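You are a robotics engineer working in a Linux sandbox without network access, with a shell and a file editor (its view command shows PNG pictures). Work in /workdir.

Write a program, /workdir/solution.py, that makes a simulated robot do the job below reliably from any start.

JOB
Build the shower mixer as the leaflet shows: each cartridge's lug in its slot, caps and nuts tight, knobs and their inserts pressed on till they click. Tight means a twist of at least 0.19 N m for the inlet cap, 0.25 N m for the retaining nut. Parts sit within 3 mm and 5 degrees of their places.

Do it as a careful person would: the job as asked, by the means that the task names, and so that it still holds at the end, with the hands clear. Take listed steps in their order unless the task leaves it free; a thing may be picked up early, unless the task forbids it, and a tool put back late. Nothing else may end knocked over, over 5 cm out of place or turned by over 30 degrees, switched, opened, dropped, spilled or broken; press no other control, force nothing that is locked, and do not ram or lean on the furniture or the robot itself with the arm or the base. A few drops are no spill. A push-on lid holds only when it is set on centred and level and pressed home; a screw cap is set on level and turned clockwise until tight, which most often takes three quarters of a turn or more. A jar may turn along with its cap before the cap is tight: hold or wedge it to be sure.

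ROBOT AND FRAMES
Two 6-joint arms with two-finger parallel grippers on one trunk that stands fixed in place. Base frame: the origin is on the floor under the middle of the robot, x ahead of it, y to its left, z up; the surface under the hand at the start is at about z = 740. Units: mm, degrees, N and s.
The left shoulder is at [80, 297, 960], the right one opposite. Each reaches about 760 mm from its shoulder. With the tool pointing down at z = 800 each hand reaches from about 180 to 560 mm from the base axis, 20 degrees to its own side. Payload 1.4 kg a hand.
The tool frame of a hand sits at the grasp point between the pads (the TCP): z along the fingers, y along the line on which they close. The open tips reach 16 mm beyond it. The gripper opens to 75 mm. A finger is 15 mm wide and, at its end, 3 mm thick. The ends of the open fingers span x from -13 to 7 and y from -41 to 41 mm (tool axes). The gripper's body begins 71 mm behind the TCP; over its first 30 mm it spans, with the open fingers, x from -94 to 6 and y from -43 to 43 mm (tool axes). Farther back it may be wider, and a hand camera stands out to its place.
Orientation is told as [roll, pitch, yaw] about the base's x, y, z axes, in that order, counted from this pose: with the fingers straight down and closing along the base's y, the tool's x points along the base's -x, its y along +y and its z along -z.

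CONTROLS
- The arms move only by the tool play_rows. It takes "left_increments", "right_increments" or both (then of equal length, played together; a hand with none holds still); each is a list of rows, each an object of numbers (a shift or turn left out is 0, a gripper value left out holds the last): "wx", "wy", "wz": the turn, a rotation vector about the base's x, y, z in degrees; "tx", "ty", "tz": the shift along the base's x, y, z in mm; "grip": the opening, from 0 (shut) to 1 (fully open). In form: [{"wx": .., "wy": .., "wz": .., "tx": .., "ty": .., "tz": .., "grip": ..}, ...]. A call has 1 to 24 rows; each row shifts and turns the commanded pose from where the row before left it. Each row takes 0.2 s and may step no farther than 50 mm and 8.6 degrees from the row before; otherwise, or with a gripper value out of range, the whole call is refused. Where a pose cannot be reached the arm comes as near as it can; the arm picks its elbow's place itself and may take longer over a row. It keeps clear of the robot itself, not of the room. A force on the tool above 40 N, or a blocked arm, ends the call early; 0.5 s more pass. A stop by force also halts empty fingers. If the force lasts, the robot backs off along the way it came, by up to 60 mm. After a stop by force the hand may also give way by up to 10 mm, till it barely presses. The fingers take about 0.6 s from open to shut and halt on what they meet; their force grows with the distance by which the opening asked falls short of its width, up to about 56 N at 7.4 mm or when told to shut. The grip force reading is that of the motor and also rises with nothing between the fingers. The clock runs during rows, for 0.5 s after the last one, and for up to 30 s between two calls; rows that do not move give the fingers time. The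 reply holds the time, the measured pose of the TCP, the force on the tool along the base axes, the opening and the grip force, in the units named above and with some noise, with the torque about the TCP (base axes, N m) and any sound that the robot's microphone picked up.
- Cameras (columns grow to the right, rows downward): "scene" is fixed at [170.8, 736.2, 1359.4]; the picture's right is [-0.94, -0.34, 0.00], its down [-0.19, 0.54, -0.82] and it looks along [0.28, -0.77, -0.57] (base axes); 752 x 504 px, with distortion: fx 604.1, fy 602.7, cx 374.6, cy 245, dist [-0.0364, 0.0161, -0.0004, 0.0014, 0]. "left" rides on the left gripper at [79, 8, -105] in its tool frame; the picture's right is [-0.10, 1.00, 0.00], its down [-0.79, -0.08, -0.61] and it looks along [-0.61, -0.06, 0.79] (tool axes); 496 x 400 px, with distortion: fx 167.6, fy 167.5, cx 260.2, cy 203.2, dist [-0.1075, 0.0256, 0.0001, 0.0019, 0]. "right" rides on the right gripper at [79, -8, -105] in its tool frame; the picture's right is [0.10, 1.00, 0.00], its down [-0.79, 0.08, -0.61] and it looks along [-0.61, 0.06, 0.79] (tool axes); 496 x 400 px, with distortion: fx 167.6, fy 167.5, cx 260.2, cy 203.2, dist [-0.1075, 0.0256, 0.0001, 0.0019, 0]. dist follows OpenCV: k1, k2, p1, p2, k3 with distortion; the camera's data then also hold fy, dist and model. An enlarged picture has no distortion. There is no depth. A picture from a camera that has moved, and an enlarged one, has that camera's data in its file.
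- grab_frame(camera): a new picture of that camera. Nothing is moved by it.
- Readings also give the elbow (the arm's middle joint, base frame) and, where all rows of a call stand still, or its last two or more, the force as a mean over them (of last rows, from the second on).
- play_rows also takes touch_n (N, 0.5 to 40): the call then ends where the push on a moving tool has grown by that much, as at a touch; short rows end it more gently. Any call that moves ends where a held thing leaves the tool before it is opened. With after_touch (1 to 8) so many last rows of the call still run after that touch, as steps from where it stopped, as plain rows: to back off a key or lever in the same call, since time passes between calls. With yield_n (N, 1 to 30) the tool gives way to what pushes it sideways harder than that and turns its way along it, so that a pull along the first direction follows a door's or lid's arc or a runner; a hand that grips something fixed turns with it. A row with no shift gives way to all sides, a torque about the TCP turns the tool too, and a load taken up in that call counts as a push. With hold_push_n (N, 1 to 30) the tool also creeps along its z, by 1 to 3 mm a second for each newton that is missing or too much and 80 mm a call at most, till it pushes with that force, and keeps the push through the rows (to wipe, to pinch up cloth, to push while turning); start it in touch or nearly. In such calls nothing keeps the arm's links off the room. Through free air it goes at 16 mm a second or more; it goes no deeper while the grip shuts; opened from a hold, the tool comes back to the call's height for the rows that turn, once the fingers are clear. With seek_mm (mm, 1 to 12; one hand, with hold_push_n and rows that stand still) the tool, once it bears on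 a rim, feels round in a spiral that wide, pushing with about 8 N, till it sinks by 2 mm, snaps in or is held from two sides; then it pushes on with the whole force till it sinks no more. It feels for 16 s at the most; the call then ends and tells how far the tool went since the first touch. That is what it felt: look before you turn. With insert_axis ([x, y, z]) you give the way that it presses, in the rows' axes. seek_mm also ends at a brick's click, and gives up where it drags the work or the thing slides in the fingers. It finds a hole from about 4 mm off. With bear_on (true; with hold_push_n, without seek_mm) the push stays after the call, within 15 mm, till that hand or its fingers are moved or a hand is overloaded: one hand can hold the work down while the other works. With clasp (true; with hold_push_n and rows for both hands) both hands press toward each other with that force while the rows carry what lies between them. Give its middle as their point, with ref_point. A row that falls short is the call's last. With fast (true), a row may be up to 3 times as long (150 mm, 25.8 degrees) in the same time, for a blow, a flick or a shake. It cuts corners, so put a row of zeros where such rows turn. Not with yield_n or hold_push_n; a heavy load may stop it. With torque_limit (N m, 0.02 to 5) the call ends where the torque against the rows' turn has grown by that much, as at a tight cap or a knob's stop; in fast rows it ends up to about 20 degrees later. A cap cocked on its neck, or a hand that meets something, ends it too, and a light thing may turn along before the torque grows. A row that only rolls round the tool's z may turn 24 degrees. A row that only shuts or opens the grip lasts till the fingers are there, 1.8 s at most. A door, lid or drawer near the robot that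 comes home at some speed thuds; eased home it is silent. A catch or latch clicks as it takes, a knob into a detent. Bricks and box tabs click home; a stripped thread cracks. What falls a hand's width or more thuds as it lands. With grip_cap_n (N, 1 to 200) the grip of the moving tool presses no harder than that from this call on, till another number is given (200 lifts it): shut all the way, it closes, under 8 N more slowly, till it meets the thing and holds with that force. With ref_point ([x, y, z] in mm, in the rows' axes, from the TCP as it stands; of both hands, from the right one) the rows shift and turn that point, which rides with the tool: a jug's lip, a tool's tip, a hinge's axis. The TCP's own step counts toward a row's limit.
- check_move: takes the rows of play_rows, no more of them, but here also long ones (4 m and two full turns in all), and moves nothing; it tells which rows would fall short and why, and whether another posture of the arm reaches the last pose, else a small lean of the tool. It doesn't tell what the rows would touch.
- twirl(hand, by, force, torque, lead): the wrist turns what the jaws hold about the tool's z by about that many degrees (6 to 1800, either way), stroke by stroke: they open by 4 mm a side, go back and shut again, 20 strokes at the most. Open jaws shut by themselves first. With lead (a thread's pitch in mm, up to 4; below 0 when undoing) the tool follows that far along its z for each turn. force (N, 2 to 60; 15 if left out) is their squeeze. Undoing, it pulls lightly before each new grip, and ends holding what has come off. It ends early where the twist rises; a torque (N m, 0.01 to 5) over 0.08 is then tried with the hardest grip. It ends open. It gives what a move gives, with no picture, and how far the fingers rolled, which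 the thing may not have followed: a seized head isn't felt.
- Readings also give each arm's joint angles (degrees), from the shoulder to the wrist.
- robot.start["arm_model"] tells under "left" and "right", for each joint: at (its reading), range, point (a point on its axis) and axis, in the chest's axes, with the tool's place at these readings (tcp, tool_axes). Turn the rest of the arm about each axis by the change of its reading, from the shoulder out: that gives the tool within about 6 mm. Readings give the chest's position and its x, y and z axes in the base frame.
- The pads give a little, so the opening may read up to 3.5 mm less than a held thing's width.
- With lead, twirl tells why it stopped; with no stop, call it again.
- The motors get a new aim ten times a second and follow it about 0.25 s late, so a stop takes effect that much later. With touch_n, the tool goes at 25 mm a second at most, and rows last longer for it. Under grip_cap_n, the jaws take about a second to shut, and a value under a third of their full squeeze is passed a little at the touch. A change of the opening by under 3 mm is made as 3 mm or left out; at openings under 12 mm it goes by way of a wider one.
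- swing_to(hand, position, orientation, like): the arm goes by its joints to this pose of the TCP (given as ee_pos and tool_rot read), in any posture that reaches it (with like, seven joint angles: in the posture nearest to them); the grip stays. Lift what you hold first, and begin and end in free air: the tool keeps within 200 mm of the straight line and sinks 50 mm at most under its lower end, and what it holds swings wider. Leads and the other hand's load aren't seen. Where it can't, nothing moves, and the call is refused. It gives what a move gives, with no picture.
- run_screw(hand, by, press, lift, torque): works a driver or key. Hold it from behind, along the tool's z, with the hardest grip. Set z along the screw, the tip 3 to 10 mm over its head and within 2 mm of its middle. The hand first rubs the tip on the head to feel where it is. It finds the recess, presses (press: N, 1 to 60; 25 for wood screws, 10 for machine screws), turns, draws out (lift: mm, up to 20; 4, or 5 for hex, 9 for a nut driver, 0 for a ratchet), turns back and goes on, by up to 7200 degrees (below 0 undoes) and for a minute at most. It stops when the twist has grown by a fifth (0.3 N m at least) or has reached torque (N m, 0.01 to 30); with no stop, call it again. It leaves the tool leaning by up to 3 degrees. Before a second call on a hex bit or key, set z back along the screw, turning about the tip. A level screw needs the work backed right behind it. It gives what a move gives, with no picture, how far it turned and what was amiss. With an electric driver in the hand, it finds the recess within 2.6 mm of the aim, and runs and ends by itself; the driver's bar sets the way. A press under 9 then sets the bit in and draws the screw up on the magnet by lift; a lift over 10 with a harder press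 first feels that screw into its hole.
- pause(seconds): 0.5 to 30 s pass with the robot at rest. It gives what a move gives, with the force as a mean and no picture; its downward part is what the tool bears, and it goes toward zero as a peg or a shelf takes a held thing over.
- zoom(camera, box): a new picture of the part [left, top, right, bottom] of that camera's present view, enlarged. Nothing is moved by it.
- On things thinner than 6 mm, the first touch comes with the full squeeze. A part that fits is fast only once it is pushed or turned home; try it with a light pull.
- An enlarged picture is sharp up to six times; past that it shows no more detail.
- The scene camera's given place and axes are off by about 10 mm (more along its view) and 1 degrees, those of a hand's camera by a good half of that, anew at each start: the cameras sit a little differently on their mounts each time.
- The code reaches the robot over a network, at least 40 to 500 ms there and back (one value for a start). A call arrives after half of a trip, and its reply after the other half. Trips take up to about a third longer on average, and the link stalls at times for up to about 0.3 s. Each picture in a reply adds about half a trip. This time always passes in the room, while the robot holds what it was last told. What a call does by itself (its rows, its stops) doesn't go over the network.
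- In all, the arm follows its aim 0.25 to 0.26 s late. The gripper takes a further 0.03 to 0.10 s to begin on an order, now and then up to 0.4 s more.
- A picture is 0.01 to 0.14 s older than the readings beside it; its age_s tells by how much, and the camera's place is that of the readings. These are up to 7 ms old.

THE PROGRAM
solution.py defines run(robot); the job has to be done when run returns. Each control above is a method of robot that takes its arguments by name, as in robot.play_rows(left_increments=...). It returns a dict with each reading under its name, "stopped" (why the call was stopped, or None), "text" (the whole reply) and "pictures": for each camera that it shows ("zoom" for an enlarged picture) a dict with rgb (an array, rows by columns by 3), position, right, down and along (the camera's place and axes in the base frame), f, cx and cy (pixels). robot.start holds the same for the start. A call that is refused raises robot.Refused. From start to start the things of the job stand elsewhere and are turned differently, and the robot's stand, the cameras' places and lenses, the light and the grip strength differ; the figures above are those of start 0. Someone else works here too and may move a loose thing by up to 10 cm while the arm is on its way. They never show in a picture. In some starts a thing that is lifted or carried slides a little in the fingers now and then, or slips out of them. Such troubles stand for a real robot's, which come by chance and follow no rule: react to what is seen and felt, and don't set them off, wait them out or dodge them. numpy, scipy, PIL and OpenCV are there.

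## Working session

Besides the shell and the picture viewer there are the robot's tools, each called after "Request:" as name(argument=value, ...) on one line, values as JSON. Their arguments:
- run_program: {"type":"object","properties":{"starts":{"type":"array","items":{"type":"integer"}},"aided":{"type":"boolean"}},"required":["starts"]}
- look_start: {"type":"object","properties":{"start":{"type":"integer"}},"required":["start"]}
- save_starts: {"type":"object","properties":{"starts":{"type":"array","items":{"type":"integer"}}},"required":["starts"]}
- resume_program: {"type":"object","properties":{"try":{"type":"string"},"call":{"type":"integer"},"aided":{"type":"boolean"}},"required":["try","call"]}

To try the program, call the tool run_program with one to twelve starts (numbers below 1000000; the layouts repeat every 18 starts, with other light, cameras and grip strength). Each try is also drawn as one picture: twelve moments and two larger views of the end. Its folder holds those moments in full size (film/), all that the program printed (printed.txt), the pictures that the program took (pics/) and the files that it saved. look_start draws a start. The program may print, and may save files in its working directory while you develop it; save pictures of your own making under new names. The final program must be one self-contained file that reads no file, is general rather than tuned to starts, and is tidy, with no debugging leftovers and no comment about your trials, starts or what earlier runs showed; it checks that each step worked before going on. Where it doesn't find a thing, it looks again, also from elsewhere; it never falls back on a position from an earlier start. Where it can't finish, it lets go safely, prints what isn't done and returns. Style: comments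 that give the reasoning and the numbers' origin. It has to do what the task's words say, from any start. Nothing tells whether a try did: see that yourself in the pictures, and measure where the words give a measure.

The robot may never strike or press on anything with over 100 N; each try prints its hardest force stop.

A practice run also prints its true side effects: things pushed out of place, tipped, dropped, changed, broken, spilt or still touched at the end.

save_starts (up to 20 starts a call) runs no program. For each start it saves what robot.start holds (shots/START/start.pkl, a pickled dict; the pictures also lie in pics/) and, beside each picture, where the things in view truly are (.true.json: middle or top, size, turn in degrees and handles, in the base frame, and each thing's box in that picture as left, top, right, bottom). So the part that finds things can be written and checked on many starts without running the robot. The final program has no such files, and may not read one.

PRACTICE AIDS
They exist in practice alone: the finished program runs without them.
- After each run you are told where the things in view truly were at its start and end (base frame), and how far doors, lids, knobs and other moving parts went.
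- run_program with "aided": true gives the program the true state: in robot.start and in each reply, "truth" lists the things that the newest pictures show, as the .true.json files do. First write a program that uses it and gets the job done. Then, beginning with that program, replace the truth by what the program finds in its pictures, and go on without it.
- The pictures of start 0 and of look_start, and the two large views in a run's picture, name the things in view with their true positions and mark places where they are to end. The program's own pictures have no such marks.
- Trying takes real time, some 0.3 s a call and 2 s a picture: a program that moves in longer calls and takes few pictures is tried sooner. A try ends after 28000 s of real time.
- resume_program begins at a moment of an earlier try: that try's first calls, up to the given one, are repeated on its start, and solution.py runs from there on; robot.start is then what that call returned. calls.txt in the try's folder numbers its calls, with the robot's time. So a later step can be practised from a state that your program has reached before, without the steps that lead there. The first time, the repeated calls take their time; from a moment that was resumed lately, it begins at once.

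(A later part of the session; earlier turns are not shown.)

```bash
cd /workdir; cat src/08_job.py; sed -n 1,173p src/03_models.py
```

```text
# ---------------------------------------------------------------------------------------------
# The job.
# ---------------------------------------------------------------------------------------------

class Job(Fitter):

    @staticmethod
    def in_the_inlet(picture, step):
        """Finds a valve or filter, which has sunk too far to show edges, by the brass it hides."""
        eye, best, found = picture.camera.p, 0.03 if step.kind is VALVE else 0.33, None
        mouth = np.mgrid[-11:11:0.4, -11:11:0.4, 0:1].reshape(3, -1).T
        radii = np.linalg.norm(mouth, axis=1)
        mouth, radii = mouth[radii < 10.4] + step.at(INLET_TOP), radii[radii < 10.4]
        plastic = picture.tints_at(mouth)[:, :2].sum(1) < 0.1       # brass is far redder than blue
        ends = mouth + 0.3 * (mouth - eye) * (radii < INLET_BORE)[:, None]      # on down the bore
        for z in np.arange(step.seat - 1, INLET_TOP, 0.5):
            part = Part(step.kind, Pose(step.at(z)))
            score = np.sum(2.0 * plastic[shape_of([part]).hides(ends, eye)] - 1) / len(mouth)
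            if score > best:
                # The dark gap round it makes it seem a millimetre higher than it is.
                best, found = score, Part(step.kind, Pose(step.at(z - 1)))
        log(' depth', best, found and found.pose.p, truth(step))  #D
        return found

    def inspect(self, step):
        """Looks how the part sits on its place. Gives it, or None if it is not there."""
        nearer = self.nearer_hand(step.at(0))
        first = nearer if step.kind is VALVE else self.busy or nearer
        return self.look_on(first, step, 0) or self.look_on(nearer, step, 25 * nearer.outward)

    def look_on(self, hand, step, turn):
        kind = step.kind
        top = step.rim + kind.height if abs(step.y) > 50 else max(step.seat + kind.height, STEM_TOP) + 15
        # Only a view within about 35 degrees of the upright sees down to a seated valve.
        height, lean = (240, 35) if kind is VALVE else (top + 15, 28)
        hand.open(max(kind.opening, 45))
        self.travel(hand, hand.within_reach(
            grasp_pose(step.at(0), height, hand.heading(step.at(0)) + turn, lean)))
        swept = shape_of([Part(kind, Pose(step.at(z))) for z in (step.seat, step.rim)], edges=False)
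        picture = self.fix(hand, self.surroundings(step.at(step.seat + 15), kind)
                           + (kind in (THERMOSTAT, DIVERTER, VALVE)) * 25 * EZ,
                           None if kind in (VALVE, FILTER) else swept)
        stash(picture, hand, 'inspect', step=STEPS.index(step), truth=truth(step), fitted=[(p.pose.p, p.pose.R) for p in self.fitted])  #D
        if kind in (VALVE, FILTER):
            return self.in_the_inlet(picture, step)
        mixer, best = self.mixer(), (0.0, None)
        for z in np.linspace(step.seat, step.rim, int((step.rim - step.seat) / 4) + 2):
            fit = Fit([picture], kind.shape, Pose(step.at(z)), spread_of((0.4, 0.4, 2), (3, 3, 0.5)),
                      step.at(z + kind.height / 2), mixer).search().refine()
            part = Part(kind, fit.pose)
            colour = 1 if kind in (THERMOSTAT, DIVERTER, SLEEVE) else colour_match(picture, part, mixer)
            if fit.support * colour > best[0]:
                best = (fit.support * colour, part)
        log(' inspect', best[0], best[1] and best[1].pose.p - step.at(step.seat), best[1] and tilt_of(best[1].pose), truth(step))  #D
        snap(picture, [(kind.shape, best[1].pose)] if best[1] else [], 'inspect %.2f' % best[0])  #D
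        return best[1] if best[0] > SURE else None

    def nudge(self, step, part):
        """Taps down, with the shut fingers, a loosely fitting part that has stuck on its way."""
        kind = step.kind
        points = corners_of((0, -70, 9), (0, 70, 9)) if kind is PLATE else kind.patch
        points = part.pose(kind.patch * (2.1, 2.1, 1) if kind is SLEEVE else points)
        point, over = points[points[:, 2].argmax()], 4
        if kind in (VALVE, FILTER):     # from as high as it can stand, to flush with the rim
            point, over = step.at(INLET_TOP), kind.height + 2
        hand = self.touch(point, over)
        turns = np.r_[0:-16:-3, -15:16:3] * (kind in (VALVE, FILTER))
        hand.push([hand.tool.moved(np.r_[0, 0, 0, 0, 0, turn], point) for turn in turns], 4, point)
        self.rise(hand, 30)

    def click_home(self, step, part):
        """Presses on top of a knob or insert, where no finger can be caught under it."""
        point = part.pose(step.kind.height * EZ)
        hand = self.touch(point, 4, 26 * (step.kind in (HEAT_KNOB, FLOW_KNOB)))
        hand.clicked, pose = False, hand.tool
        for force in PUSHES[1:]:
            hand.push([pose.shifted(-k * EZ) for k in range(5)], force, point)
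            log(' tip push', force, hand.tool(TIP_EDGES[0]) - point, hand.force, hand.clicked, truth(step))  #D
            if hand.clicked:
                break
        self.rise(hand, 30)

    def bring(self, step):
        """Fetches a part and sets it on. Tells whether it clicked."""
        move = self.fetch(step)
        hand, kind = move.hand, step.kind
        hand.clicked = False
        centre = self.set_on(hand, step, move.last)
        if kind in LUG_TOP:
            # Only so deep that its first seal holds it. Each newton too many takes the soft arm
            # 6 mm further, and the lug is to stay clear of the rim.
            self.press(hand, step, centre, 50, range(6, 27, 2))
        elif kind in CLICKING and not hand.clicked:
            self.press(hand, step, centre, step.seat, PUSHES[:4])
        elif step.twist:
            # The thread is started before the fingers let go.
            self.swing(hand, centre + (step.rim - 8) * EZ, move.last - 25, rest=1, torque_limit=0.3)
            log(' started', hand.load_pose.p - centre, truth(step))  #D
        elif kind in (VALVE, FILTER):
            self.drop_in(hand, kind)
        elif kind in (RING, SLEEVE):
            self.lower(hand, step, centre)
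        top = hand.load_pose.p[2] + kind.height
        self.unfinished = [Part(kind, hand.load_pose)]
        self.let_go(hand, kind, max(top, STEM_TOP) if abs(step.y) < 50 else top)
        return kind in CLICKING and hand.clicked

    def finish(self, step, part):
        """Works on a part that is on its place but not yet home. Tells whether it is made fast."""
        if step.twist:
            return self.tighten(step, part)
        if step.kind in CLICKING:
            self.click_home(step, part)     # what does not click at that push is home already
        elif step.kind in LUG_TOP:
            self.seat_cartridge(step, part)
        else:
            self.nudge(step, part)
        return step.kind in CLICKING

    def recover(self):
        """Gets the working hand empty and clear after a trouble."""
        hand = self.busy
        if hand.load and hand.width > hand.load.kind.width - 5:
            self.rise(hand, 45)
            self.put_down(hand, hand.load.pose.p, hand.taken)
        else:
            hand.load = None
            hand.open(hand.width + 16)
            self.rise(hand, 50)

    def do(self, step):
        """Works at a step till a look shows the part home, and it has clicked or is tight."""
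        part, fast, upset, reason = None, False, False, "it did not go home"
        for attempt in range(12):
            if attempt == 6: return give_up(self, step, part)  #D
            try:
                if upset:
                    self.recover()
                else:
                    fast = self.finish(step, part) if part else self.bring(step)
                part, upset = self.inspect(step), False
                self.unfinished = [part] if part else []
            except Trouble as trouble:
                log('TROUBLE', trouble, truth(step))  #D
                reason, upset = str(trouble), True
                continue
            if part and (fast or not (step.twist or step.kind in CLICKING)):
                # Parts look 1 to 2 mm higher than they are; of a seated valve little shows.
                slack = {VALVE: 12, FILTER: 2.6, THERMOSTAT: 3.2, DIVERTER: 3.2}.get(step.kind, 2.7)
                if part.pose.p[2] < step.seat + slack and tilt_of(part.pose) < 4:
                    self.fitted.append(self.unfinished.pop())
                    return
        raise Hopeless(reason)

    def survey(self):
        pictures = [picture for hand in self.get_ready() for picture in self.scan(hand)]
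        self.leaflet = find_leaflet(pictures)
        self.take_stock(pictures)

    def build(self):
        self.survey()
        self.carry_on()

    def carry_on(self):
        for step in STEPS[len(self.fitted):]:
            checkpoint(self)  #D
            if step.kind is THERMOSTAT:
                self.clear_behind()
            self.do(step)
        self.park(self.busy)

    def break_off(self):
        """Sets down what is held and takes the hand away, as far as that can still be done."""
        for action in (self.recover, lambda: self.park(self.busy)):
            with suppress(Trouble):
                if self.busy:
                    action()


def run(robot):
    return dev_run(robot)  #D
    job = Job(robot)
    try:
        job.build()
        print("The mixer is built.")
    except (Trouble, Hopeless) as trouble:
        job.break_off()
        print(f"Stopped: {trouble}. Not fitted:",
              ", ".join(step.kind.name for step in STEPS[len(job.fitted):]))
# ---------------------------------------------------------------------------------------------
# The mixer, its parts and the gripper, as measured in the cameras' pictures.
#
# All work is planned in the frame of the mixer's body: the origin is on the table under its
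# middle, x points away from the robot, y toward the hot (red) side and z up.
# ---------------------------------------------------------------------------------------------

INLET_Y, INLET_TOP, INLET_BORE = 94.0, 55.8, 8.6
SEAT_Y, SEAT_TOP = 37.0, 64.0
PIPE_CAP = np.array([-40.8, INLET_Y, 34.5])     # the red one; the blue one is its mirror image
BOARD_TOP = 15.8
BOARD = Shape().box((-45.9, -135.8, 0), (49.3, 135.8, BOARD_TOP))       # the body is screwed to it
WHOLE_BODY = corners_of((-50, -145, 0), (50, 145, 70))


def body_shape():
    body = Shape().add(BOARD).box((-15, -109, BOARD_TOP), (15, 109, 22), edges=False)
    body.lathe([(9.95, -INLET_Y, INLET_Y)], at=(0, 0, PIPE_CAP[2]), axis=EY)
    for side in (1, -1):
        body.lathe([(13.4, 22, 50), (10.8, 50, INLET_TOP)], [(INLET_BORE, INLET_TOP)],
                   at=(0, side * INLET_Y, 0))
        body.lathe([(24.3, 26.7, 48.5), (18.85, 48.5, 56.4), (15.6, 56.4, SEAT_TOP)],
                   [(13.7, SEAT_TOP)], at=(0, side * SEAT_Y, 0))
        pipe = (0, side * INLET_Y, PIPE_CAP[2])
        body.lathe([(8.3, -45.9, -36.2)], at=pipe, axis=EX)
        body.lathe([(8, -36.2, -24), (12, -24, 0)], at=pipe, axis=EX, edges=False)
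    return body


# The leaflet leans back behind the body. These are its corners, from the middle of its foot.
LEAFLET_HALF, LEAFLET_TOP = 213, np.array([145.0, 0, 266])
LEAFLET = Shape().block(np.array([corner + side * (LEAFLET_HALF + 4) * EY for side in (1, -1)
                                  for corner in (-8 * EX, LEAFLET_TOP - 8 * EX, 210 * EX)]))
HIGH_TABLE = Shape().box((-55, 360, 0), (600, 900, 195), edges=False)       # it stands on the left


def on_table(points):
    """Whether points lie over the table, or over the bench that joins it on the right."""
    x, y = points[..., 0], points[..., 1]
    return (x > -280) & (x < 190) & (y > -410) & (y < 334)


class Kind:
    """A sort of part.

    steps: (radius, from, to) up its axis. marks: further circles (radius, at) that show.
    patch: a circle on it whose colour tells it from others, and colour: the ranges in which that
    patch's tints lie, over those of the table's wood. hold: how far above its foot the fingertips
    end, which is as low as leaves free what has to go into its place.
    """

    def __init__(self, name, steps, marks, patch, colour, hold, squeeze=200):
        self.name, self.shape = name, Shape().lathe(steps, marks)
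        self.hull = np.vstack([circle(r, z) for r, low, high in steps for z in (low, high)])
        self.widest = max(steps)
        self.radius, self.height = self.widest[0], max(steps[-1][2], patch[1])
        self.width = 2 * max(r for r, _, top in steps if top > hold)
        self.hold, self.squeeze, self.colour = hold, squeeze, np.array(colour)
        self.patch = circle(*patch)
        self.round = True                       # whether it is the same from all sides
        self.proper, self.tilt = self, 0        # see `fallen`
        self.falls = []

    def fallen(self, tilt, hues=None):
        """This kind tipped over toward x, as a kind of its own. It is held by its widest step."""
        radius, low, high = self.widest
        middle = max((low + high) / 2, 8)
        tipped = Pose(R=rot(tilt * EY)) @ Pose(-middle * EZ)
        rest = tipped.shifted(-tipped(self.hull)[:, 2].min() * EZ)
        kind = copy.copy(self)
        kind.tilt, kind.round, kind.falls = tilt, tilt == 180, []
        kind.shape, kind.hull = Shape().add(self.shape, rest), rest(self.hull)
        kind.radius, kind.height = np.linalg.norm(kind.hull[:, :2], axis=1).max(), kind.hull[:, 2].max()
        kind.width, kind.hold = 2 * radius, max(2.5, rest(middle * EZ)[2] - (3 if kind.round else 9))
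        # Its flank has about the hue of its top, but any brightness.
        kind.patch = rest(circle(radius, (low + 3 * high) / 4))
        kind.colour = np.vstack([(hues or self.colour[:2]) + np.array([-0.08, 0.08]), (-9, 9)])
        return kind

    @property
    def opening(self):
        return self.width + 16

    def likeness(self, tints):
        """From 0 to 1. Shadows change the brightness far more than the hue."""
        beyond = np.maximum(np.maximum(self.colour[:, 0] - tints, tints - self.colour[:, 1]), 0)
        return np.exp(-0.5 * ((beyond / (0.08, 0.08, 0.3)) ** 2).sum(-1))


BRASS = (-0.1, 0.25), (0.3, 0.65), (-0.6, 0.9)
BLUE = (-0.75, -0.28), (-0.95, -0.45), (-0.8, 0.2)
INSERT = [(8.5, 0, 7), (13, 7, 13.3), (10.4, 13.3, 15.8)]

# The thin plastic of valve and filter gets about half of the full squeeze.
VALVE = Kind("check valve", [(8.05, 0.9, 14.3)], [(5.55, 15), (8.1, 4.05), (8.1, 5.55)],
             (3, 15), [(-1.2, -0.55), (0.1, 0.55), (-0.4, 0.4)], 8, squeeze=30)
FILTER = Kind("inlet filter", [(7.9, 0.65, 12.6)], [(6.4, 13.65)],
              (3, 13.65), [(-0.28, -0.1), (-0.28, -0.1), (-0.5, 0.3)], 7.5, squeeze=30)
CAP = Kind("inlet cap", [(14.7, 0, 19.25)], [(14.7, 6.75), (11.4, 0)], (8, 19.25), BRASS, 7)
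THERMOSTAT = Kind("thermostatic cartridge", [(13, 0, 37.5), (7.8, 37.5, 42), (4.9, 42, 80)],
                  [(13, 3.1), (13, 5), (13, 24), (13, 26)], (13, 31), BRASS, 50)
DIVERTER = Kind("diverter cartridge", [(13, 0, 26), (7.6, 26, 30.5), (4.9, 30.5, 68)],
                [(13, 4), (13, 5.7), (13, 13), (13, 14.7)], (13, 20), BLUE, 38)
NUT = Kind("retaining nut", [(19.1, 0, 12.65)], [(8.55, 12.65), (19.1, 6.7), (16.1, 0)],
           (14, 12.65), BRASS, 5)
RING = Kind("temperature stop ring", [(11.55, 0, 10.75)], [(5.9, 10.75), (5.9, 0)],
            (9, 10.75), [(-0.08, 0.15), (0.8, 1.8), (-0.1, 0.7)], 4)
SLEEVE = Kind("trim sleeve", [(24.5, 0, 25.8), (22.5, 25.8, 41.7)], [(20, 41.7), (20, 0)],
              (10, 41.7), [(-0.1, 0.1), (-0.1, 0.1), (-1.4, -0.4)], 28)
HEAT_KNOB = Kind("temperature knob", [(20.8, 0, 31.6)],
                 [(10.4, 31.6), (20.8, 14.6), (20.8, 24.8), (5.8, 0)],
                 (15.5, 31.6), [(-0.25, 0.03), (-0.25, 0.03), (-0.45, 0.9)], 12)
FLOW_KNOB = Kind("flow knob", [(20.8, 0, 26)], [(10.4, 26), (5.8, 0)],
                 (15.5, 26), [(-0.22, -0.04), (-0.22, -0.04), (-1.4, -0.45)], 10)
RED_INSERT = Kind("red knob insert", INSERT, [],
                  (6, 15.8), [(0.65, 1.2), (-0.2, 0.05), (-1.1, -0.3)], 8)
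BLUE_INSERT = Kind("blue knob insert", INSERT, [], (6, 15.8), BLUE, 8)

# The plate mirrors anything, so it has no colour. It is too long to span and too wide to reach
# across, and is held by the web between its holes, with a finger in each.
PLATE = Kind("face plate", [(13.3, 0, 9)], [], (0, 9), [(-9, 9)] * 3, 5)
PLATE.shape, PLATE.radius = Shape().box((-30, -116, 0), (30, 116, 9)), 120
PLATE.hull, PLATE.round = np.mgrid[-30:31:20, -116:117:29, 0:10:9].reshape(3, -1).T, False
PLATE.shape.circles += [(np.array([0, y, 9]), EZ, 23.3) for y in (SEAT_Y, -SEAT_Y)]

# How a dropped part may come to rest. Filter and ring look the same either way up, a cartridge
# cannot stand on its stem, and an insert also rests on the rims of both its head and its stem.
for _kind, _tilts in ((FILTER, [90]), (RING, [90]), (THERMOSTAT, [90]), (DIVERTER, [90]),
                      (CAP, [90, 180]), (NUT, [90, 180]), (SLEEVE, [90, 180]),
                      (HEAT_KNOB, [90, 180]), (FLOW_KNOB, [90, 180]),
                      (RED_INSERT, [57, 90, 180]), (BLUE_INSERT, [57, 90, 180])):
    _kind.falls = [_kind.fallen(tilt) for tilt in _tilts]
VALVE.falls = [VALVE.fallen(tilt, [(-0.2, -0.05)] * 2) for tilt in (90, 180)]     # its flank is white
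VALVE.falls[1].patch = VALVE.patch      # only the colour of its top tells which way up it is
for _kind in (HEAT_KNOB, FLOW_KNOB):    # both their faces have one colour, so the edges must tell
    _kind.falls[1].patch, _kind.falls[1].colour = _kind.patch, _kind.colour

# A finger, in the tool's frame but with y counted outward from its pad. The first six corners
# make the outline that its camera sees.
FINGER = np.array([(6.85, 20.6, -42.7), (7, 7.5, -11.3), (7, 2.7, 16), (7, -0.1, 16),
                   (-6.7, -0.1, 16), (-45.6, 1.7, -30), (-6.7, 2.7, 16), (7, 0, -71),
                   (7, 31, -60), (-87, 0, -52), (-87, 31, -52)])
TIP_EDGES = np.array([(7.0, 0, 16), (-6.7, 0, 16)])     # lowest when leaning ahead, and back
FINGER_EDGES = np.array([(0, 1), (1, 2), (2, 6), (6, 5), (1, 5), (0, 5), (0, 8), (3, 4), (4, 5),
                         (5, 9), (5, 10), (9, 10), (8, 10), (3, 7)])


def gripper_shape(width):
    """The gripper, opened to `width`, in the tool's frame."""
    gripper = Shape().box((-94, -60, -200), (12, 60, -62), edges=False)
    for side in (1, -1):
        corners = (FINGER + EY * width / 2) * (1, side, 1)
        gripper.block(corners[1:8]).block(corners[[0, 1, 5, 7, 8, 9, 10]])
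        gripper.lines += list(zip(corners[:5], corners[1:6]))
    return gripper


def hand_balls(width):
    """The hand as balls (x, y, z, radius) in the tool's frame, to keep it clear of things.

    The camera's count 5 mm larger than they are, since its place on the hand is less sure.
    """
    finger = np.array([a + share * (b - a)
                       for a, b in FINGER[FINGER_EDGES]
                       for share in np.arange(5) / 5]) + EY * width / 2
    balls = [np.c_[finger * (1, side, 1), np.zeros(len(finger))] for side in (1, -1)]
    balls += [(x, y, -86, 19) for x in (-76, -44, -12) for y in (-26, 0, 26)]
    balls += [(-43, 0, -125, 33), (-43, 0, -170, 45), (-43, 0, -220, 50)]
    balls += [(-93, -42, -167, 35), (-108, 0, -167, 35), (-93, 42, -167, 35)]   # the wrist's motor
    balls += [(10, 0, -128, 14), (35, 0, -124, 14), (60, 0, -120, 16), (86, 0, -114, 27)]
    return np.vstack(balls)
```

```bash
cd /workdir; cat src/02_vision.py
```

```text
# ---------------------------------------------------------------------------------------------
# Shapes, and laying their edges on a picture.
# ---------------------------------------------------------------------------------------------

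class Shape:
    """Cylinders and convex blocks that hide things, and circles and lines that show as edges."""

    def __init__(self):
        self.cylinders = []     # (foot, axis, radius, height, whether its outline is an edge)
        self.blocks = []        # one row (outward normal, offset) for each face
        self.circles = []       # (centre, axis, radius)
        self.lines = []         # (from, to)

    def lathe(self, steps, marks=(), at=(0, 0, 0), axis=EZ, edges=True):
        """Adds a turned piece: steps are (radius, from, to), marks further circles (radius, at)."""
        at = np.array(at, float)
        self.cylinders += [(at + low * axis, axis, r, high - low, edges) for r, low, high in steps]
        if edges:
            rims = {(r, z) for r, low, high in steps for z in (low, high)}
            self.circles += [(at + z * axis, axis, r) for r, z in sorted(rims) + list(marks)]
        return self

    def block(self, corners):
        self.blocks.append(np.unique(np.round(ConvexHull(corners).equations, 6), axis=0))
        return self

    def box(self, low, high, edges=True):
        corners = corners_of(low, high)
        if edges:
            self.lines += [(corners[i], corners[i | bit])
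                           for i in range(8) for bit in (1, 2, 4) if not i & bit]
        return self.block(corners)

    def add(self, other, pose=Pose(), edges=True):
        R = pose.R
        self.cylinders += [(pose(c), R @ a, r, h, e and edges) for c, a, r, h, e in other.cylinders]
        for faces in other.blocks:
            normals = faces[:, :3] @ R.T
            self.blocks.append(np.c_[normals, faces[:, 3] - normals @ pose.p])
        if edges:
            self.circles += [(pose(c), R @ a, r) for c, a, r in other.circles]
            self.lines += [(pose(a), pose(b)) for a, b in other.lines]
        return self

    def _spans(self, start, step, grow):
        """For each solid, grown by `grow`: where the lines start + t * step enter and leave it."""
        for foot, axis, radius, height, _ in self.cylinders:
            offset = start - foot
            z, dz = offset @ axis, step @ axis + 1e-9
            a = (step * step).sum(-1) - dz * dz + 1e-6
            b = (offset * step).sum(-1) - z * dz
            disc = b * b - a * ((offset * offset).sum(-1) - z * z - (radius + grow) ** 2)
            root = np.sqrt(np.maximum(disc, 0))
            t0, t1 = (-grow - z) / dz, (height + grow - z) / dz
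            yield (np.maximum((-b - root) / a, np.minimum(t0, t1)),
                   np.minimum((-b + root) / a, np.maximum(t0, t1)))
        for faces in self.blocks:
            rate = step @ faces[:, :3].T + 1e-9
            t = (grow - faces[:, 3] - start @ faces[:, :3].T) / rate
            yield np.where(rate < 0, t, -np.inf).max(-1), np.where(rate > 0, t, np.inf).min(-1)

    def hides(self, points, eye, grow=-0.25):
        """Which points the shape hides from the eye. It shrinks a little to spare its own edges."""
        hidden = np.zeros(len(points), bool)
        for enter, leave in self._spans(points, eye - points, grow):
            hidden |= np.maximum(enter, 0) < np.minimum(leave, 1)
        return hidden

    def distance(self, points):
        """How far each point lies outside the shape."""
        nearest = np.full(len(points), 1e3)
        for foot, axis, radius, height, _ in self.cylinders:
            offset = points - foot
            z = offset @ axis
            beside = np.sqrt(np.maximum((offset * offset).sum(1) - z * z, 0)) - radius
            beyond = np.maximum(-z, z - height)
            outside = np.hypot(np.maximum(beside, 0), np.maximum(beyond, 0))
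            nearest = np.minimum(nearest, outside + np.minimum(np.maximum(beside, beyond), 0))
        for faces in self.blocks:
            nearest = np.minimum(nearest, (points @ faces[:, :3].T + faces[:, 3]).max(1))
        return nearest

    def edges(self, eye, gap):
        """Points about `gap` apart on the edges that the eye sees, and the edges' directions."""
        points, tangents, lines = [], [], list(self.lines)
        for foot, axis, radius, height, outlined in self.cylinders:
            if outlined:
                toward = eye - foot - ((eye - foot) @ axis) * axis
                cos = min(radius / np.linalg.norm(toward), 1.0)
                beside = np.sqrt(1 - cos * cos) * np.cross(axis, unit(toward))
                for sign in (1, -1):
                    start = foot + radius * (cos * unit(toward) + sign * beside)
                    lines.append((start, start + height * axis))
        for centre, axis, radius in self.circles:
            count = max(16, int(2 * np.pi * radius / gap))
            angle = np.arange(count)[:, None] * 2 * np.pi / count
            u = unit(np.cross(axis, EY if abs(axis[1]) < 0.9 else EX))
            v = np.cross(axis, u)
            points.append(centre + radius * (np.cos(angle) * u + np.sin(angle) * v))
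            tangents.append(np.cos(angle) * v - np.sin(angle) * u)
        for start, end in lines:
            count = max(1, int(np.linalg.norm(end - start) / gap))
            points.append(start + (np.arange(count)[:, None] + 0.5) / count * (end - start))
            tangents.append(np.tile(unit(end - start), (count, 1)))
        points, tangents = np.vstack(points), np.vstack(tangents)
        seen = ~self.hides(points, eye)
        return points[seen], tangents[seen]


class Picture:
    """An enlarged picture (so without distortion). The camera's axes: right, down, along.

    `fingers` is the gripper's shape in the camera's frame, `wood` the tints of the table's top.
    """

    def __init__(self, data, camera, fingers=None, wood=(0, 0, 0)):
        self.rgb = np.asarray(data["rgb"])
        self.f, self.centre = data["f"], np.array([data["cx"], data["cy"]])
        self.size = np.array(self.rgb.shape[1::-1])
        self.camera, self.fingers, self.wood = camera, fingers or Shape(), wood
        self._cache = {}

    def pixels(self, points):
        local = (np.asarray(points, float) - self.camera.p) @ self.camera.R
        return self.centre + self.f * local[..., :2] / np.maximum(local[..., 2:], 1.0)

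    def rays(self, pixels):
        flat = (np.asarray(pixels, float) - self.centre) / self.f
        return unit(np.concatenate([flat, np.ones_like(flat[..., :1])], -1) @ self.camera.R.T)

    def shows(self, points, margin=3):
        uv, local = self.pixels(points), self.camera.inverse()(points)
        shown = (local[:, 2] > 20) & np.all((uv > margin) & (uv < self.size - 1 - margin), axis=1)
        shown[shown] = ~self.fingers.hides(local[shown], np.zeros(3), 1.0)
        return shown

    def detail(self, point):
        """Pixels to the millimetre there."""
        return self.f / max((point - self.camera.p) @ self.camera.R[:, 2], 20)

    def normals(self, points, tangents):
        """Where edge points fall in the picture, and the directions across the edges there."""
        uv = self.pixels(points)
        along = unit(self.pixels(points + 0.1 * tangents) - uv)
        return uv, np.stack([-along[..., 1], along[..., 0]], -1)

    @staticmethod
    def sample(image, uv):
        grid = np.asarray(uv, np.float32).reshape(-1, uv.shape[-2], 2)
        values = cv2.remap(image, grid, None, cv2.INTER_LINEAR, borderMode=cv2.BORDER_REPLICATE)
        return values.reshape(uv.shape[:-1] + image.shape[2:])

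    def tints(self):
        """The logs of red over green, of green over blue and of green, at each pixel."""
        if "tints" not in self._cache:
            logs = np.log(cv2.GaussianBlur(np.float32(self.rgb), (0, 0), 0.8) + 10)
            self._cache["tints"] = np.dstack([-np.diff(logs, axis=2), logs[..., 1]])
        return self._cache["tints"]

    def tints_at(self, points):
        """Taken over those of the table's wood, so that the camera's colour cast drops out."""
        return self.sample(self.tints(), self.pixels(points)) - self.wood

    def gradients(self, blur):
        """Colour gradients. Taking the root evens out the grain between light and dark."""
        smooth = cv2.GaussianBlur(np.sqrt(np.float32(self.rgb) + 8), (0, 0), blur)
        return [cv2.Sobel(smooth, -1, *order, scale=1 / 8) for order in ((1, 0), (0, 1))]

    def gradients_at(self, uv, blur):
        if blur not in self._cache:     # kept as thousandths: a survey holds many pictures
            self._cache[blur] = [np.int16(1000 * image) for image in self.gradients(blur)]
        return np.array([self.sample(image, uv) for image in self._cache[blur]]) / 1000

    def nearest_edges(self, uv, normals, spread):
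        """How far along each normal the likeliest edge lies, and how sure that is (0 to 1)."""
        step = max(0.5, spread / 3)
        offsets = np.arange(-9, 10) * step
        along = np.stack([-normals[:, 1], normals[:, 0]], 1)[:, None]
        across = normals[:, None]
        at = uv[:, None] + offsets[:, None] * across
        blur = 0.8 if spread < 2.5 else 1.5
        gx, gy = sum(self.gradients_at(at + k * along, blur) for k in (-1.5, 0, 1.5)) / 3
        power = np.maximum(np.linalg.norm(gx * across[..., :1] + gy * across[..., 1:], axis=2)
                           - np.linalg.norm(gx * along[..., :1] + gy * along[..., 1:], axis=2), 0)
        before, here, after = power[:, :-2], power[:, 1:-1], power[:, 2:]
        where = offsets[1:-1] + step * np.clip(
            0.5 * (before - after) / np.minimum(before - 2 * here + after, -1e-6), -0.5, 0.5)
        clear = here ** 2 / (here ** 2 + GRAIN ** 2) * np.sqrt(np.minimum(here / (6 * GRAIN), 1))
        weight = clear * ((here >= before) & (here > after)) * np.exp(-0.5 * (where / spread) ** 2)
        total = weight.sum(1)
        return (weight * where).sum(1) / (total + 1e-9), total / (total + 0.25)

    def edge_maps(self):
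        """For eight directions: how clearly (0 to 255) an edge runs across it at each pixel."""
        if "maps" not in self._cache:
            gx, gy = self.gradients(1.0)
            maps = []
            for angle in np.arange(8) * np.pi / 8:
                c, s = float(np.cos(angle)), float(np.sin(angle))
                power = np.maximum(np.linalg.norm(gx * c + gy * s, axis=2)
                                   - 1.5 * np.linalg.norm(gy * c - gx * s, axis=2), 0)
                maps.append(cv2.GaussianBlur(power / (power + GRAIN), (0, 0), 1.2))
            self._cache["maps"] = np.uint8(255 * np.array(maps))
        return self._cache["maps"]

    def place_scores(self, points, tangents, shifts):
        """How well the edge points lie on edges when all are moved by each of the shifts."""
        bins = self._bins(self.normals(points, tangents)[1])
        local = ((points - self.camera.p) @ self.camera.R)[:, None] + shifts @ self.camera.R
        uv = np.rint(self.centre + self.f * local[..., :2] / local[..., 2:]).astype(int)
        uv = np.clip(uv, 0, self.size - 1)
        return self.edge_maps()[bins[:, None], uv[..., 1], uv[..., 0]].mean(0) / 255

    @staticmethod
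    def _bins(normals):
        return np.round(np.arctan2(normals[:, 1], normals[:, 0]) * 8 / np.pi).astype(int) % 8

    def shift_scores(self, uv, normals, reach):
        """How well the edge points lie on edges when all are shifted by up to `reach` pixels."""
        maps = np.pad(self.edge_maps(), ((0, 0), (reach, reach), (reach, reach)))
        scores = np.zeros((2 * reach + 1, 2 * reach + 1), np.float32)
        for b, (x, y) in zip(self._bins(normals), np.round(uv).astype(int)):
            scores += maps[b, y:y + 2 * reach + 1, x:x + 2 * reach + 1]
        return scores / len(uv) / 255


GRAIN = 0.12    # the gradient that the cameras' grain and the wood's figure reach on their own


class Fit:
    """Lays a shape's edges on pictures, starting from a pose with a known covariance.

    The covariance is that of a twist about `pivot`. `cover` is a shape, in the pictures' frame,
    behind which edges are ignored. Gives pose, twist, information (the inverse covariance that
    the pictures alone yield), count (of edge points) and support (the share found on an edge).
    """

    def __init__(self, pictures, shape, pose, covariance, pivot, cover=None):
        self.pictures, self.shape, self.start = pictures, shape, pose
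        self.pivot, self.cover = pivot, cover or Shape()
        self.covariance, self.prior = covariance, np.linalg.inv(covariance)
        self.twist, self.information = np.zeros(6), np.zeros((6, 6))
        self.support, self.count = 0.0, 0

    @property
    def pose(self):
        return self.start.moved(self.twist, self.pivot)

    def _edges(self, picture, gap):
        """The shape's visible edge points, `gap` pixels apart, in its own frame."""
        pose, eye = self.pose, picture.camera.p
        points, tangents = self.shape.edges(pose.inverse()(eye), gap / picture.detail(pose.p))
        keep = picture.shows(pose(points))
        keep[keep] = ~self.cover.hides(pose(points[keep]), eye, 1.0)
        return points[keep], tangents[keep]

    def _slopes(self, picture, points):
        """How the points' pixels change with the twist."""
        arm = points - self.pivot - self.twist[:3]
        moves = [np.tile(e, (len(points), 1)) for e in np.eye(3)]
        moves += [np.radians(np.cross(e, arm)) for e in np.eye(3)]
        uv = picture.pixels(points)
        return np.stack([(picture.pixels(points + 0.01 * m) - uv) / 0.01 for m in moves], -1)

    def search(self, tries=1):
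        """Slides the edges over the first picture, for an error too large for refine.

        With several tries it also varies what a slide cannot mend, such as distance and roll.
        """
        picture = self.pictures[0]
        points, tangents = self._edges(picture, 5)
        if len(points) < 10:
            return self
        slopes = self._slopes(picture, self.pose(points))
        slide = slopes.mean(0)
        spread = slide @ self.covariance @ slide.T
        gain = self.covariance @ slide.T @ np.linalg.inv(spread)
        reach = int(np.clip(3 * np.sqrt(np.linalg.eigvalsh(spread)[-1]), 4, 120))
        shifts = np.stack(np.meshgrid(*[np.arange(-reach, reach + 1)] * 2), -1)
        unlikely = np.einsum("...i,ij,...j", shifts, np.linalg.inv(spread), shifts)
        values, vectors = np.linalg.eigh(self.covariance - gain @ slide @ self.covariance)
        root = vectors * np.sqrt(np.maximum(values, 0))
        modes = root @ np.linalg.svd((slopes - slide).reshape(-1, 6) @ root, False)[2][:2].T
        steps = np.linspace(-2, 2, tries) if tries > 1 else [0]
        best = -np.inf
        for amounts in itertools.product(steps, steps):
            twist = modes @ amounts
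            pose = self.start.moved(twist, self.pivot)
            seen = picture.shows(pose(points))
            if seen.sum() < 10:
                continue
            scores = picture.shift_scores(
                *picture.normals(pose(points[seen]), tangents[seen] @ pose.R.T), reach)
            # The penalty only breaks ties: three standard deviations cost about a twentieth.
            scores = scores * seen.mean() - 0.005 * (unlikely + np.dot(amounts, amounts))
            if scores.max() > best:
                best = scores.max()
                self.twist = twist + gain @ shifts.reshape(-1, 2)[scores.argmax()]
        return self

    def refine(self, spreads=(4, 2.5, 1.6, 1.1)):
        """Pulls each edge point to the nearest edge, within a shrinking spread of pixels."""
        for spread in spreads:
            edges = [self._edges(picture, 3) for picture in self.pictures]
            self.count = sum(len(points) for points, _ in edges)
            if self.count < 10:
                self.support = 0.0
                return self
            for _ in range(4):
                rows, misses, weights, pose = [], [], [], self.pose
                for picture, (points, tangents) in zip(self.pictures, edges):
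                    if len(points):
                        uv, normals = picture.normals(pose(points), tangents @ pose.R.T)
                        miss, weight = picture.nearest_edges(uv, normals, spread)
                        slopes = self._slopes(picture, pose(points))
                        rows.append(np.einsum("ni,nij->nj", normals, slopes))
                        misses.append(miss)
                        weights.append(weight)
                rows, miss, weight = map(np.concatenate, (rows, misses, weights))
                # Neighbouring points share their errors (chamfers, highlights), so together
                # they count as no more than 60 measurements of 0.7 pixels each.
                trust = weight * min(1.0, 60 / (weight.sum() + 1e-9)) / 0.7 ** 2
                self.information = rows.T @ (rows * trust[:, None])
                self.twist = self.twist + np.linalg.solve(
                    self.information + self.prior,
                    rows.T @ (trust * miss) - self.prior @ self.twist)
            self.support = weight.mean()
        return self


def spread_of(shift, turn):
    """The covariance of a twist with these standard deviations along and about x, y and z."""
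    return np.diag(np.r_[np.broadcast_to(shift, 3), np.broadcast_to(turn, 3)].astype(float) ** 2)
```

```bash
cd /workdir; cat src/06_bench.py
```

```text
# ---------------------------------------------------------------------------------------------
# The bench: what stands where, and how the hands get about between it.
# ---------------------------------------------------------------------------------------------

# The left hand's views of its half of the table: TCP, yaw, lean, and the tiles (x, x, y, y) that
# are enlarged, each to about two pixels a millimetre. The last view sees behind the body.
VIEWS = [((-215, 165, 200), -8, 18, [(-280, -130, -25, 170), (-280, -130, 145, 335),
                                     (-160, -25, -25, 170), (-160, -25, 145, 335)]),
         ((-90, 225, 190), -5, 28, [(-60, 60, 130, 335), (30, 160, 130, 335)]),
         ((35, 70, 190), -45, 26, [(45, 115, -35, 150)])]
LEANS = (30, 25, 35, 20, 38, 41, 15, 44, 47, 50)    # at 50 degrees the camera is as low as the tips
# The tool's yaws that are tried, from straight out: to hold a standing part, and a fallen one.
ASIDE = [0] + [way * yaw for yaw in (7, 14, 20, 26, 34, 45, 60, 75) for way in (-1, 1)]
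AROUND = np.array([0, -20, 20, -40, 40, -60, 60, -80, 80, -100, 100])
TRUNK = Shape().box((-200, -450, 0), (160, 450, 852))     # base frame; the arms will not enter it
CRUISE = 95         # what travels stays this high: over the tallest part, wherever that is put


def grasp_pose(foot, hold, yaw, lean, beyond=0):
    """The tool with its lowest corner `hold` above a part's foot and just short of its axis.

    `beyond` slides it further ahead, along the fingers' ends.
    """
    axes = tool_axes(yaw, lean)
    short = np.copysign(np.clip(1.7 / np.tan(np.radians(abs(lean) + 0.1)), 3, 7), lean)
    corner = foot + hold * EZ - short * rot(yaw * EZ)[:, 0]
    return Pose(corner - axes @ (TIP_EDGES[int(lean < 0)] + beyond * EX), axes)


def resting_pose(hull, spot, axes):
    """The tool's pose at which what it holds (`hull`, in the tool's frame) rests on a spot."""
    hull = hull @ axes.T
    lowest = min(hull[:, 2].min(), (TIP_EDGES @ axes.T)[:, 2].min() - 2)
    return Pose(spot - np.r_[hull[:, :2].mean(0), lowest], axes)


def room_for(balls, tool, obstacles):
    """The least gap between the hand and the obstacles."""
    return (obstacles.distance(tool(balls[:, :3])) - balls[:, 3]).min()


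class Bench:
    def __init__(self, robot):
        self.hands = [Hand(robot, side) for side in ("left", "right")]
        self.loose, self.fitted = [], []
        self.unfinished = []    # the part that is on the mixer but not yet home, if there is one
        self.mistaken = []      # what looked like a part, but where no hand could take it
        self.leaflet = Pose(110 * EX)
        self.busy = None        # the one hand that is not parked

    def mixer(self):
        return body_shape().add(shape_of(self.fitted))

    def scenery(self):
        """What stands fixed, and may hide loose parts."""
        return self.mixer().add(LEAFLET, self.leaflet).add(HIGH_TABLE)

    def obstacles(self, but=()):
        return self.scenery().add(shape_of(part for part in self.loose if part not in but))

    # Getting about.

    def nearer_hand(self, point):
        return min(self.hands, key=lambda hand: np.linalg.norm(point - hand.stand(FOOT[hand.side])))

    def use(self, hand):
        """One hand works at a time; the other waits beside the robot."""
        if self.busy not in (None, hand):
            self.park(self.busy)
        self.busy = hand

    def park(self, hand):
        self.travel(hand, Pose(hand.stand((290, hand.outward * 380, 1010)), tool_axes(0, 20)))
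        self.busy = None

    def travel(self, hand, goal):
        """Goes straight up, across at the least height that clears everything, and down."""
        self.use(hand)
        balls, start = hand_balls(hand.width), hand.tool
        obstacles = self.obstacles().add(shape_of(self.unfinished))
        if hand.load:
            points = hand.held(hand.load.kind.hull)
            balls = np.vstack([balls, np.c_[points, np.zeros(len(points))]])

        def raised(pose, height):
            lowest = (pose(balls[:, :3])[:, 2] - balls[:, 3]).min()
            return hand.within_reach(pose.shifted(max(0, height - lowest) * EZ))

        for height in range(CRUISE, 260, 15):
            goals = [raised(start, height), raised(goal, height)]
            way = hand.route(goals)[len(hand.route(goals[:1])) - 1:]
            way += [a.moved(a.twist_to(b) / 2) for a, b in zip(way, way[1:])]
            if min(room_for(balls, pose, obstacles) for pose in way) > 12:
                break
        hand.go(*goals, goal)

    def rise(self, hand, by):
        hand.slide(hand.within_reach(hand.tool.shifted(by * EZ)), step=8)

    # Looking.

    def fix(self, hand, points=WHOLE_BODY, cover=None):
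        """Corrects the hand's errors by a look at the mixer. Gives the picture."""
        doubt = hand.doubt
        for tries, more_doubt in ((1, 0), (3, 0.05), (5, 0.5)):
            points = points if tries == 1 else WHOLE_BODY
            hand.doubt = hand.doubt + more_doubt * hand.first_doubt()
            picture = hand.look(points)
            fit = hand.sight(picture, self.mixer(), Pose(), points.mean(0), tries=tries, cover=cover)
            log(' fix', hand.side, fit.support, fit.count, fit.twist)  #D
            if fit.support > SURE and fit.count > 100:
                hand.learn(fit)
                return picture
            snap(picture, [(self.mixer(), fit.pose)], 'POOR FIX')  #D
        hand.doubt = doubt
        raise Trouble("the mixer was not seen where it should be")

    def get_ready(self):
        """Finds each camera's place on its hand, and the mixer."""
        for hand in self.hands:
            hand.go(Pose((290, hand.outward * 380, 270), tool_axes(0, 20)))
        for hand in self.hands:
            self.use(hand)
            for y, yaw in ((120, -8), (190, -25), (60, 5)):
                hand.stand, hand.errors = Pose((0, 0, -740)), np.zeros(24)
                hand.doubt = hand.first_doubt()
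                hand.go(Pose((255, hand.outward * y, 265), tool_axes(hand.outward * yaw, 32)))
                if hand.find_camera() > 0.6 and find_body(hand):
                    break
            else:
                raise Hopeless("the mixer's body was not found")
            yield hand

    def scan(self, hand, shift=(0, 0, 0)):
        """Pictures of the hand's half of the table."""
        mirror, pictures = np.array([1, hand.outward, 1]), []
        hand.open(FULL_WIDTH)
        for p, yaw, lean, tiles in VIEWS:
            view = Pose((p + np.array(shift)) * mirror, tool_axes(hand.outward * yaw, lean))
            self.travel(hand, hand.within_reach(self.off_the_robot(hand, view)))
            self.fix(hand)
            pictures += [hand.look(corners_of((x0, y0, 15), (x1, y1, 15)) * mirror)
                         for x0, x1, y0, y1 in tiles]
        grid = np.mgrid[-270:100:8, -330:330:8, 0:1].reshape(3, -1).T.astype(float)
        grid = grid[BOARD.distance(grid) > 2]
        tints = [view.tints_at(grid[view.shows(grid)]) for view in pictures[:4]]
        hand.wood = hand.wood + np.median(np.vstack(tints), axis=0)
        for picture in pictures:
            picture.wood = hand.wood
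            stash(picture, hand, 'scan')  #D
        return pictures

    @staticmethod
    def off_the_robot(hand, pose):
        """The pose, pushed out as far as keeps the hand's camera off its own shoulder."""
        gap = np.linalg.norm((pose.p - hand.stand(FOOT[hand.side]))[:2])
        return pose.shifted(-max(0, 265 - gap) * hand.inward(pose.p))

    def missing(self):
        """The kinds of the parts that are neither fitted nor known to be on the table."""
        kinds = [step.kind for step in STEPS]
        for part in self.loose + self.fitted + [hand.load for hand in self.hands if hand.load]:
            kinds.remove(part.kind.proper)
        return kinds

    def take_stock(self, pictures, dropped=()):
        found = identify(pictures, self.missing(), self.loose, self.scenery(), dropped, self.mistaken)
        self.loose += found
        log('found', [(p.kind.name, p.kind.tilt, round(float(p.sure), 2), p.pose.p.round().tolist()) for p in found], 'missing', [k.name for k in self.missing()])  #D

    def look_for(self, kind):
        """Goes over the whole table again, each time from other places, till a lost part shows."""
        for shift in ((0, 0, 0), (30, -45, 25), (-20, 40, -15)):
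            for hand in sorted(self.hands, key=lambda hand: hand is not self.busy):
                self.take_stock(self.scan(hand, shift), self.missing())
                if kind not in self.missing():
                    return
        if not any(part.kind.proper is kind for part in self.loose):
            raise Hopeless(f"no {kind.name} was found")

    def vantage(self, hand, part, yaw):
        """A pose from which a loose part shows: the way the hand will come, or else steeper."""
        foot, heading = part.pose.p, hand.heading(part.pose.p)
        poses = [grasp_pose(foot - 50 * rot(yaw * EZ)[:, 0], 115, yaw, 30)]
        poses += [grasp_pose(foot, height, heading + turn, 22)
                  for height in (150, 210) for turn in (0, 30, -30)]
        poses = [hand.within_reach(self.off_the_robot(hand, pose)) for pose in poses]
        balls, obstacles = hand_balls(hand.width), self.obstacles()
        return max(poses, key=lambda pose: (
            room_for(balls, pose, obstacles) > 15,
            min(share_shown(hand.view_from(pose), part, self.obstacles([part])), 0.85)))

    def has_stayed(self, picture, part):
        """Whether a loose part is still about where it was. None if this picture cannot tell."""
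        cover = self.obstacles([part])
        if not in_view(picture, part, cover):
            return None
        sure, pose = rate(picture, part, cover, 4)
        if sure <= SURE - 0.08: log('  gone?', part.kind.name, sure, part.pose.p)  #D
        if sure > SURE - 0.08:
            part.pose = pose
            return True
        return False

    def review(self, hand, around):
        """Checks the loose parts near a point and follows up any that someone has moved.

        Tells whether all are where they were.
        """
        if hand.view_from(hand.tool).shows(np.linspace(-100 * EY, 100 * EY) + 50 * EZ).mean() > 0.6:
            self.fix(hand, cover=shape_of(self.loose, edges=False))
        picture = hand.look(around + corners_of((-110, -115, 10), (90, 115, 30)))
        stash(picture, hand, 'review')  #D
        gone = [part for part in self.loose if self.has_stayed(picture, part) is False]
        if not gone and not self.missing():
            return True
        # The small parts are told apart only in finer pictures.
        closer = [hand.look(around + corners_of((x - 55, y - 55, 0), (x + 55, y + 55, 25)))
                  for x, y in ((0, 0), (-55, -60), (-55, 60), (45, -60), (45, 60))]
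        gone = [part for part in gone if not any(self.has_stayed(view, part) for view in closer)]
        stayed = [part for part in self.loose if part not in gone]
        wanted = self.missing() + [part.kind.proper for part in gone]
        dropped = self.missing() + [part.kind.proper for part in gone if part.kind.tilt]
        found = identify([picture] + closer, wanted, stayed, self.scenery(), dropped, self.mistaken)
        for view in closer: stash(view, hand, 'closer')  #D
        for new in found:
            twins = [part for part in gone if part.kind.proper is new.kind.proper]
            log('  seen anew', new.kind.name, new.kind.tilt, new.sure, new.pose.p, yaw_of(new.pose))  #D
            snap(max([picture] + closer, key=lambda v: v.detail(new.pose.p) * v.shows(new.pose.p[None], 30)[0]), [(new.kind.shape, new.pose)], 'anew %d %.2f' % (new.kind.tilt, new.sure))  #D
            if twins:
                gone.remove(twins[0])
                self.loose.remove(twins[0])
            self.loose.append(new)
        return not found

    # Choosing how to stand the hand.

    @staticmethod
    def strain(hand, tool, balls, obstacles):
        """How awkward a pose is: tight, near the end of the reach, or with the wrist twisted."""
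        q = hand.angles_for(tool)
        if not hand.reaches(q):
            return np.inf
        room = min(room_for(balls, tool, obstacles),
                   room_for(balls, arm_chain(hand.side, q)[2], TRUNK))
        if room < 1.5:
            return np.inf
        return (6 * np.exp(-room / 4) + 2 * np.exp((ELBOW_STRAIGHT + 24 - q[2]) / 10)
                + (q[4] / 30) ** 2 + (q[5] / 50) ** 2)

    def best_yaw(self, hand, lean, kind, pose, obstacles, beyond):
        """The least strain with which the hand holds such a part at a pose, and at what yaw."""
        heading, balls = hand.heading(pose.p), hand_balls(kind.opening)
        if not hand.reaches(hand.angles_for(grasp_pose(pose.p, kind.hold, heading, lean, beyond))):
            return np.inf, heading
        best = (np.inf, heading)
        for aside in ASIDE if kind.round else [wrap(2 * (yaw_of(pose) - heading)) / 2]:
            tool = grasp_pose(pose.p, kind.hold, heading + aside, lean, beyond)
            best = min(best, (self.strain(hand, tool, balls, obstacles), heading + aside))
            if best[0] < 0.7:
                break
        return best

    def plan_move(self, part, goal, but=(), beyond=0):
        """The easiest way for one hand to take a part to a pose. A part stays upright, so the
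        hand leans the same at both ends."""
        obstacles = self.obstacles([part, *but])
        best = Move(np.inf, part, None, 0, 0, 0)
        for lean, hand in itertools.product(LEANS, self.hands):
            strain, yaws = ((lean - 30) / 10) ** 2 + beyond / 2, []
            for pose in (part.pose, goal):
                if strain < best.strain:
                    more, yaw = self.best_yaw(hand, lean, part.kind, pose, obstacles, beyond)
                    strain, yaws = strain + more, yaws + [yaw]
            if strain < best.strain:
                best = Move(strain, part, hand, lean, *yaws, beyond=beyond)
        return best

    def plan_shift(self, part, goal=None, away=None):
        """A move to a free spot in front of the body, from where the goal is within easy reach."""
        obstacles, kind = self.obstacles([part]), part.kind
        spots = np.mgrid[-225:-70:15, -270:271:15, 0:1].reshape(3, -1).T.astype(float)
        ends = [y * EY for y in (-90, -45, 0, 45, 90)] if kind is PLATE else [np.zeros(3)]
        free = np.min([obstacles.distance(spots + end + 5 * EZ) for end in ends], axis=0)
        free -= 40 if kind is PLATE else kind.radius
        between = np.mean([hand.stand((400, 0, 740)) for hand in self.hands], axis=0)
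        merit = np.minimum(free, 35) - np.linalg.norm(spots - between, axis=1) / 10
        merit[(free < 12) | (np.linalg.norm(spots - part.pose.p, axis=1) < 50)] = -np.inf
        if away is not None:
            merit[np.linalg.norm(spots - away, axis=1) < 160] = -np.inf
        best = (None, None, np.inf)
        for _ in range(5):
            spot = spots[merit.argmax()]
            if merit.max() == -np.inf or best[2] < 6:
                break
            merit[np.linalg.norm(spots - spot, axis=1) < 45] = -np.inf
            move = self.plan_move(part, Pose(spot))
            if move.strain > 5 and kind is not PLATE:
                # Just behind the body, the fingers clear it only if they pinch with their corners.
                move = min(move, self.plan_move(part, Pose(spot), beyond=4), key=lambda m: m.strain)
            strain = move.strain
            if goal and strain < np.inf:
                strain += self.plan_move(Part(kind, Pose(spot)), goal, [part]).strain
            if strain < best[2]:
                best = (move, spot, strain)
        return best

    def plan_righting(self, part):
        """A move, and the spot where it ends, that brings a fallen part nearer to standing.

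        Near the table the hand can lean from 36 degrees back to 44 ahead. That tips a part by
        nearly a quarter turn, and it falls the rest of the way by itself. A lying part needs less
        than one that is upside down. Where the hand cannot take it at either end of that swing,
        it is first brought to where it can.
        """
        kind, obstacles = part.kind, self.obstacles([part])
        # Leaning back brings the far edge of the gripper's body to about 20 mm over the table.
        balls = np.vstack([hand_balls(kind.opening), [(-94, y, -71, 12) for y in range(-40, 41, 20)]])
        back, ahead = {57: (-15, 35), 90: (-26, 44), 180: (-36, 44)}[kind.tilt]

        def strain(hand, tool, balls=balls):
            if not hand.reaches(hand.angles_for(tool.shifted(CRUISE * EZ))):
                return np.inf
            return self.strain(hand, tool, balls, obstacles)

        # Each way to take it: the hand's yaw, and the lean at which the part can then be tipped.
        picks = []
        for hand in self.hands:
            if kind.round:
                ways = itertools.product(hand.heading(part.pose.p) + AROUND, (back, ahead))
            else:
                ways = (yaw_of(part.pose), back), (wrap(yaw_of(part.pose) + 180), ahead)
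            for (yaw, tipping), lean in itertools.product(ways, (None, 30, 15, 0)):
                lean = tipping if lean is None else lean
                tool = grasp_pose(part.pose.p, kind.hold, yaw, lean)
                penalty = 25 if lean != tipping else 10 if lean < -30 else 0
                picks.append((strain(hand, tool) + penalty, hand, tool, lean, tipping))
        spots = self.free_spots(part, 15)
        best = (Move(np.inf, part, None, 0, 0, 0), None)
        for here, hand, tool, lean, tipping in sorted(picks, key=lambda pick: pick[0])[:5]:
            end = back + ahead - lean if lean == tipping else lean
            hull = (tool.inverse() @ part.pose)(kind.hull)
            laden = np.vstack([balls, np.c_[hull, np.full(len(hull), 6)]])
            for spot, aside in itertools.product(spots, AROUND):
                if here >= best[0].strain - 3:
                    break
                last = hand.heading(spot) + aside
                total = here + strain(hand, resting_pose(hull, spot, tool_axes(last, end)), laden)
                if total < best[0].strain and (lean != tipping or kind.round):
                    # It has to be taken again from there, to be tipped (further).
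                    total += min(strain(hand, grasp_pose(spot, 3, last, tipping)),
                                 25 if lean == tipping else np.inf)
                if total < best[0].strain:
                    best = (Move(total, part, hand, lean, yaw_of(tool), last, end - lean), spot)
        return best

    def plan_levelling(self, hand, spot, axes):
        """A spot, and axes for the tool, that make up for a part's having swung in the fingers."""
        hull, balls = hand.held(hand.load.kind.hull), hand_balls(hand.load.kind.opening)
        level = axes @ hand.first_held.R @ hand.held.R.T
        for other in [spot] + self.free_spots(hand.load, 15):
            turned = rot((hand.heading(other) - hand.heading(spot)) * EZ) @ level
            if self.strain(hand, resting_pose(hull, other, turned), balls, self.obstacles()) < 8:
                return other, turned
        return spot, axes

    def free_spots(self, part, count):
        """Spots in front of the body with room for a part, far apart, the roomiest first."""
        spots = np.mgrid[-215:-70:15, -270:271:15, 0:1].reshape(3, -1).T.astype(float)
        free = self.obstacles([part]).distance(spots + 5 * EZ) - part.kind.proper.radius
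        chosen = []
        for spot in spots[np.argsort(-free)][:np.sum(free > 12)]:
            if all(np.linalg.norm(spot - other) > 35 for other in chosen):
                chosen.append(spot)
        return chosen[:count]

    def plan_turning(self, part):
        """The hand, its lean and the yaws that give the longest easy stroke round a part."""
        balls, obstacles, best = hand_balls(part.kind.opening), self.obstacles(), (-np.inf,)
        for lean, hand in itertools.product(LEANS, self.hands):
            yaws = [hand.heading(part.pose.p)] * 2
            for end, step in enumerate((5, -5)):
                for yaw in yaws[end] + step * np.arange(11):
                    tool = grasp_pose(part.pose.p, part.kind.hold, yaw, lean)
                    if self.strain(hand, tool, balls, obstacles) > 6:
                        break
                    yaws[end] = yaw
            merit = yaws[0] - yaws[1] - 1.5 * abs(lean - 30) + (hand is self.busy)
            if yaws[0] > yaws[1] and merit > best[0]:
                best = (merit, hand, lean, *yaws)
        if len(best) == 1:
            raise Trouble(f"no hand has room to turn the {part.kind.name}")
        return best[1:]


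# first, last: the tool's yaws at both ends. turn: how much further it leans at the end.
# beyond: see grasp_pose.
Move = namedtuple("Move", "strain part hand lean first last turn beyond", defaults=[0, 0])
```

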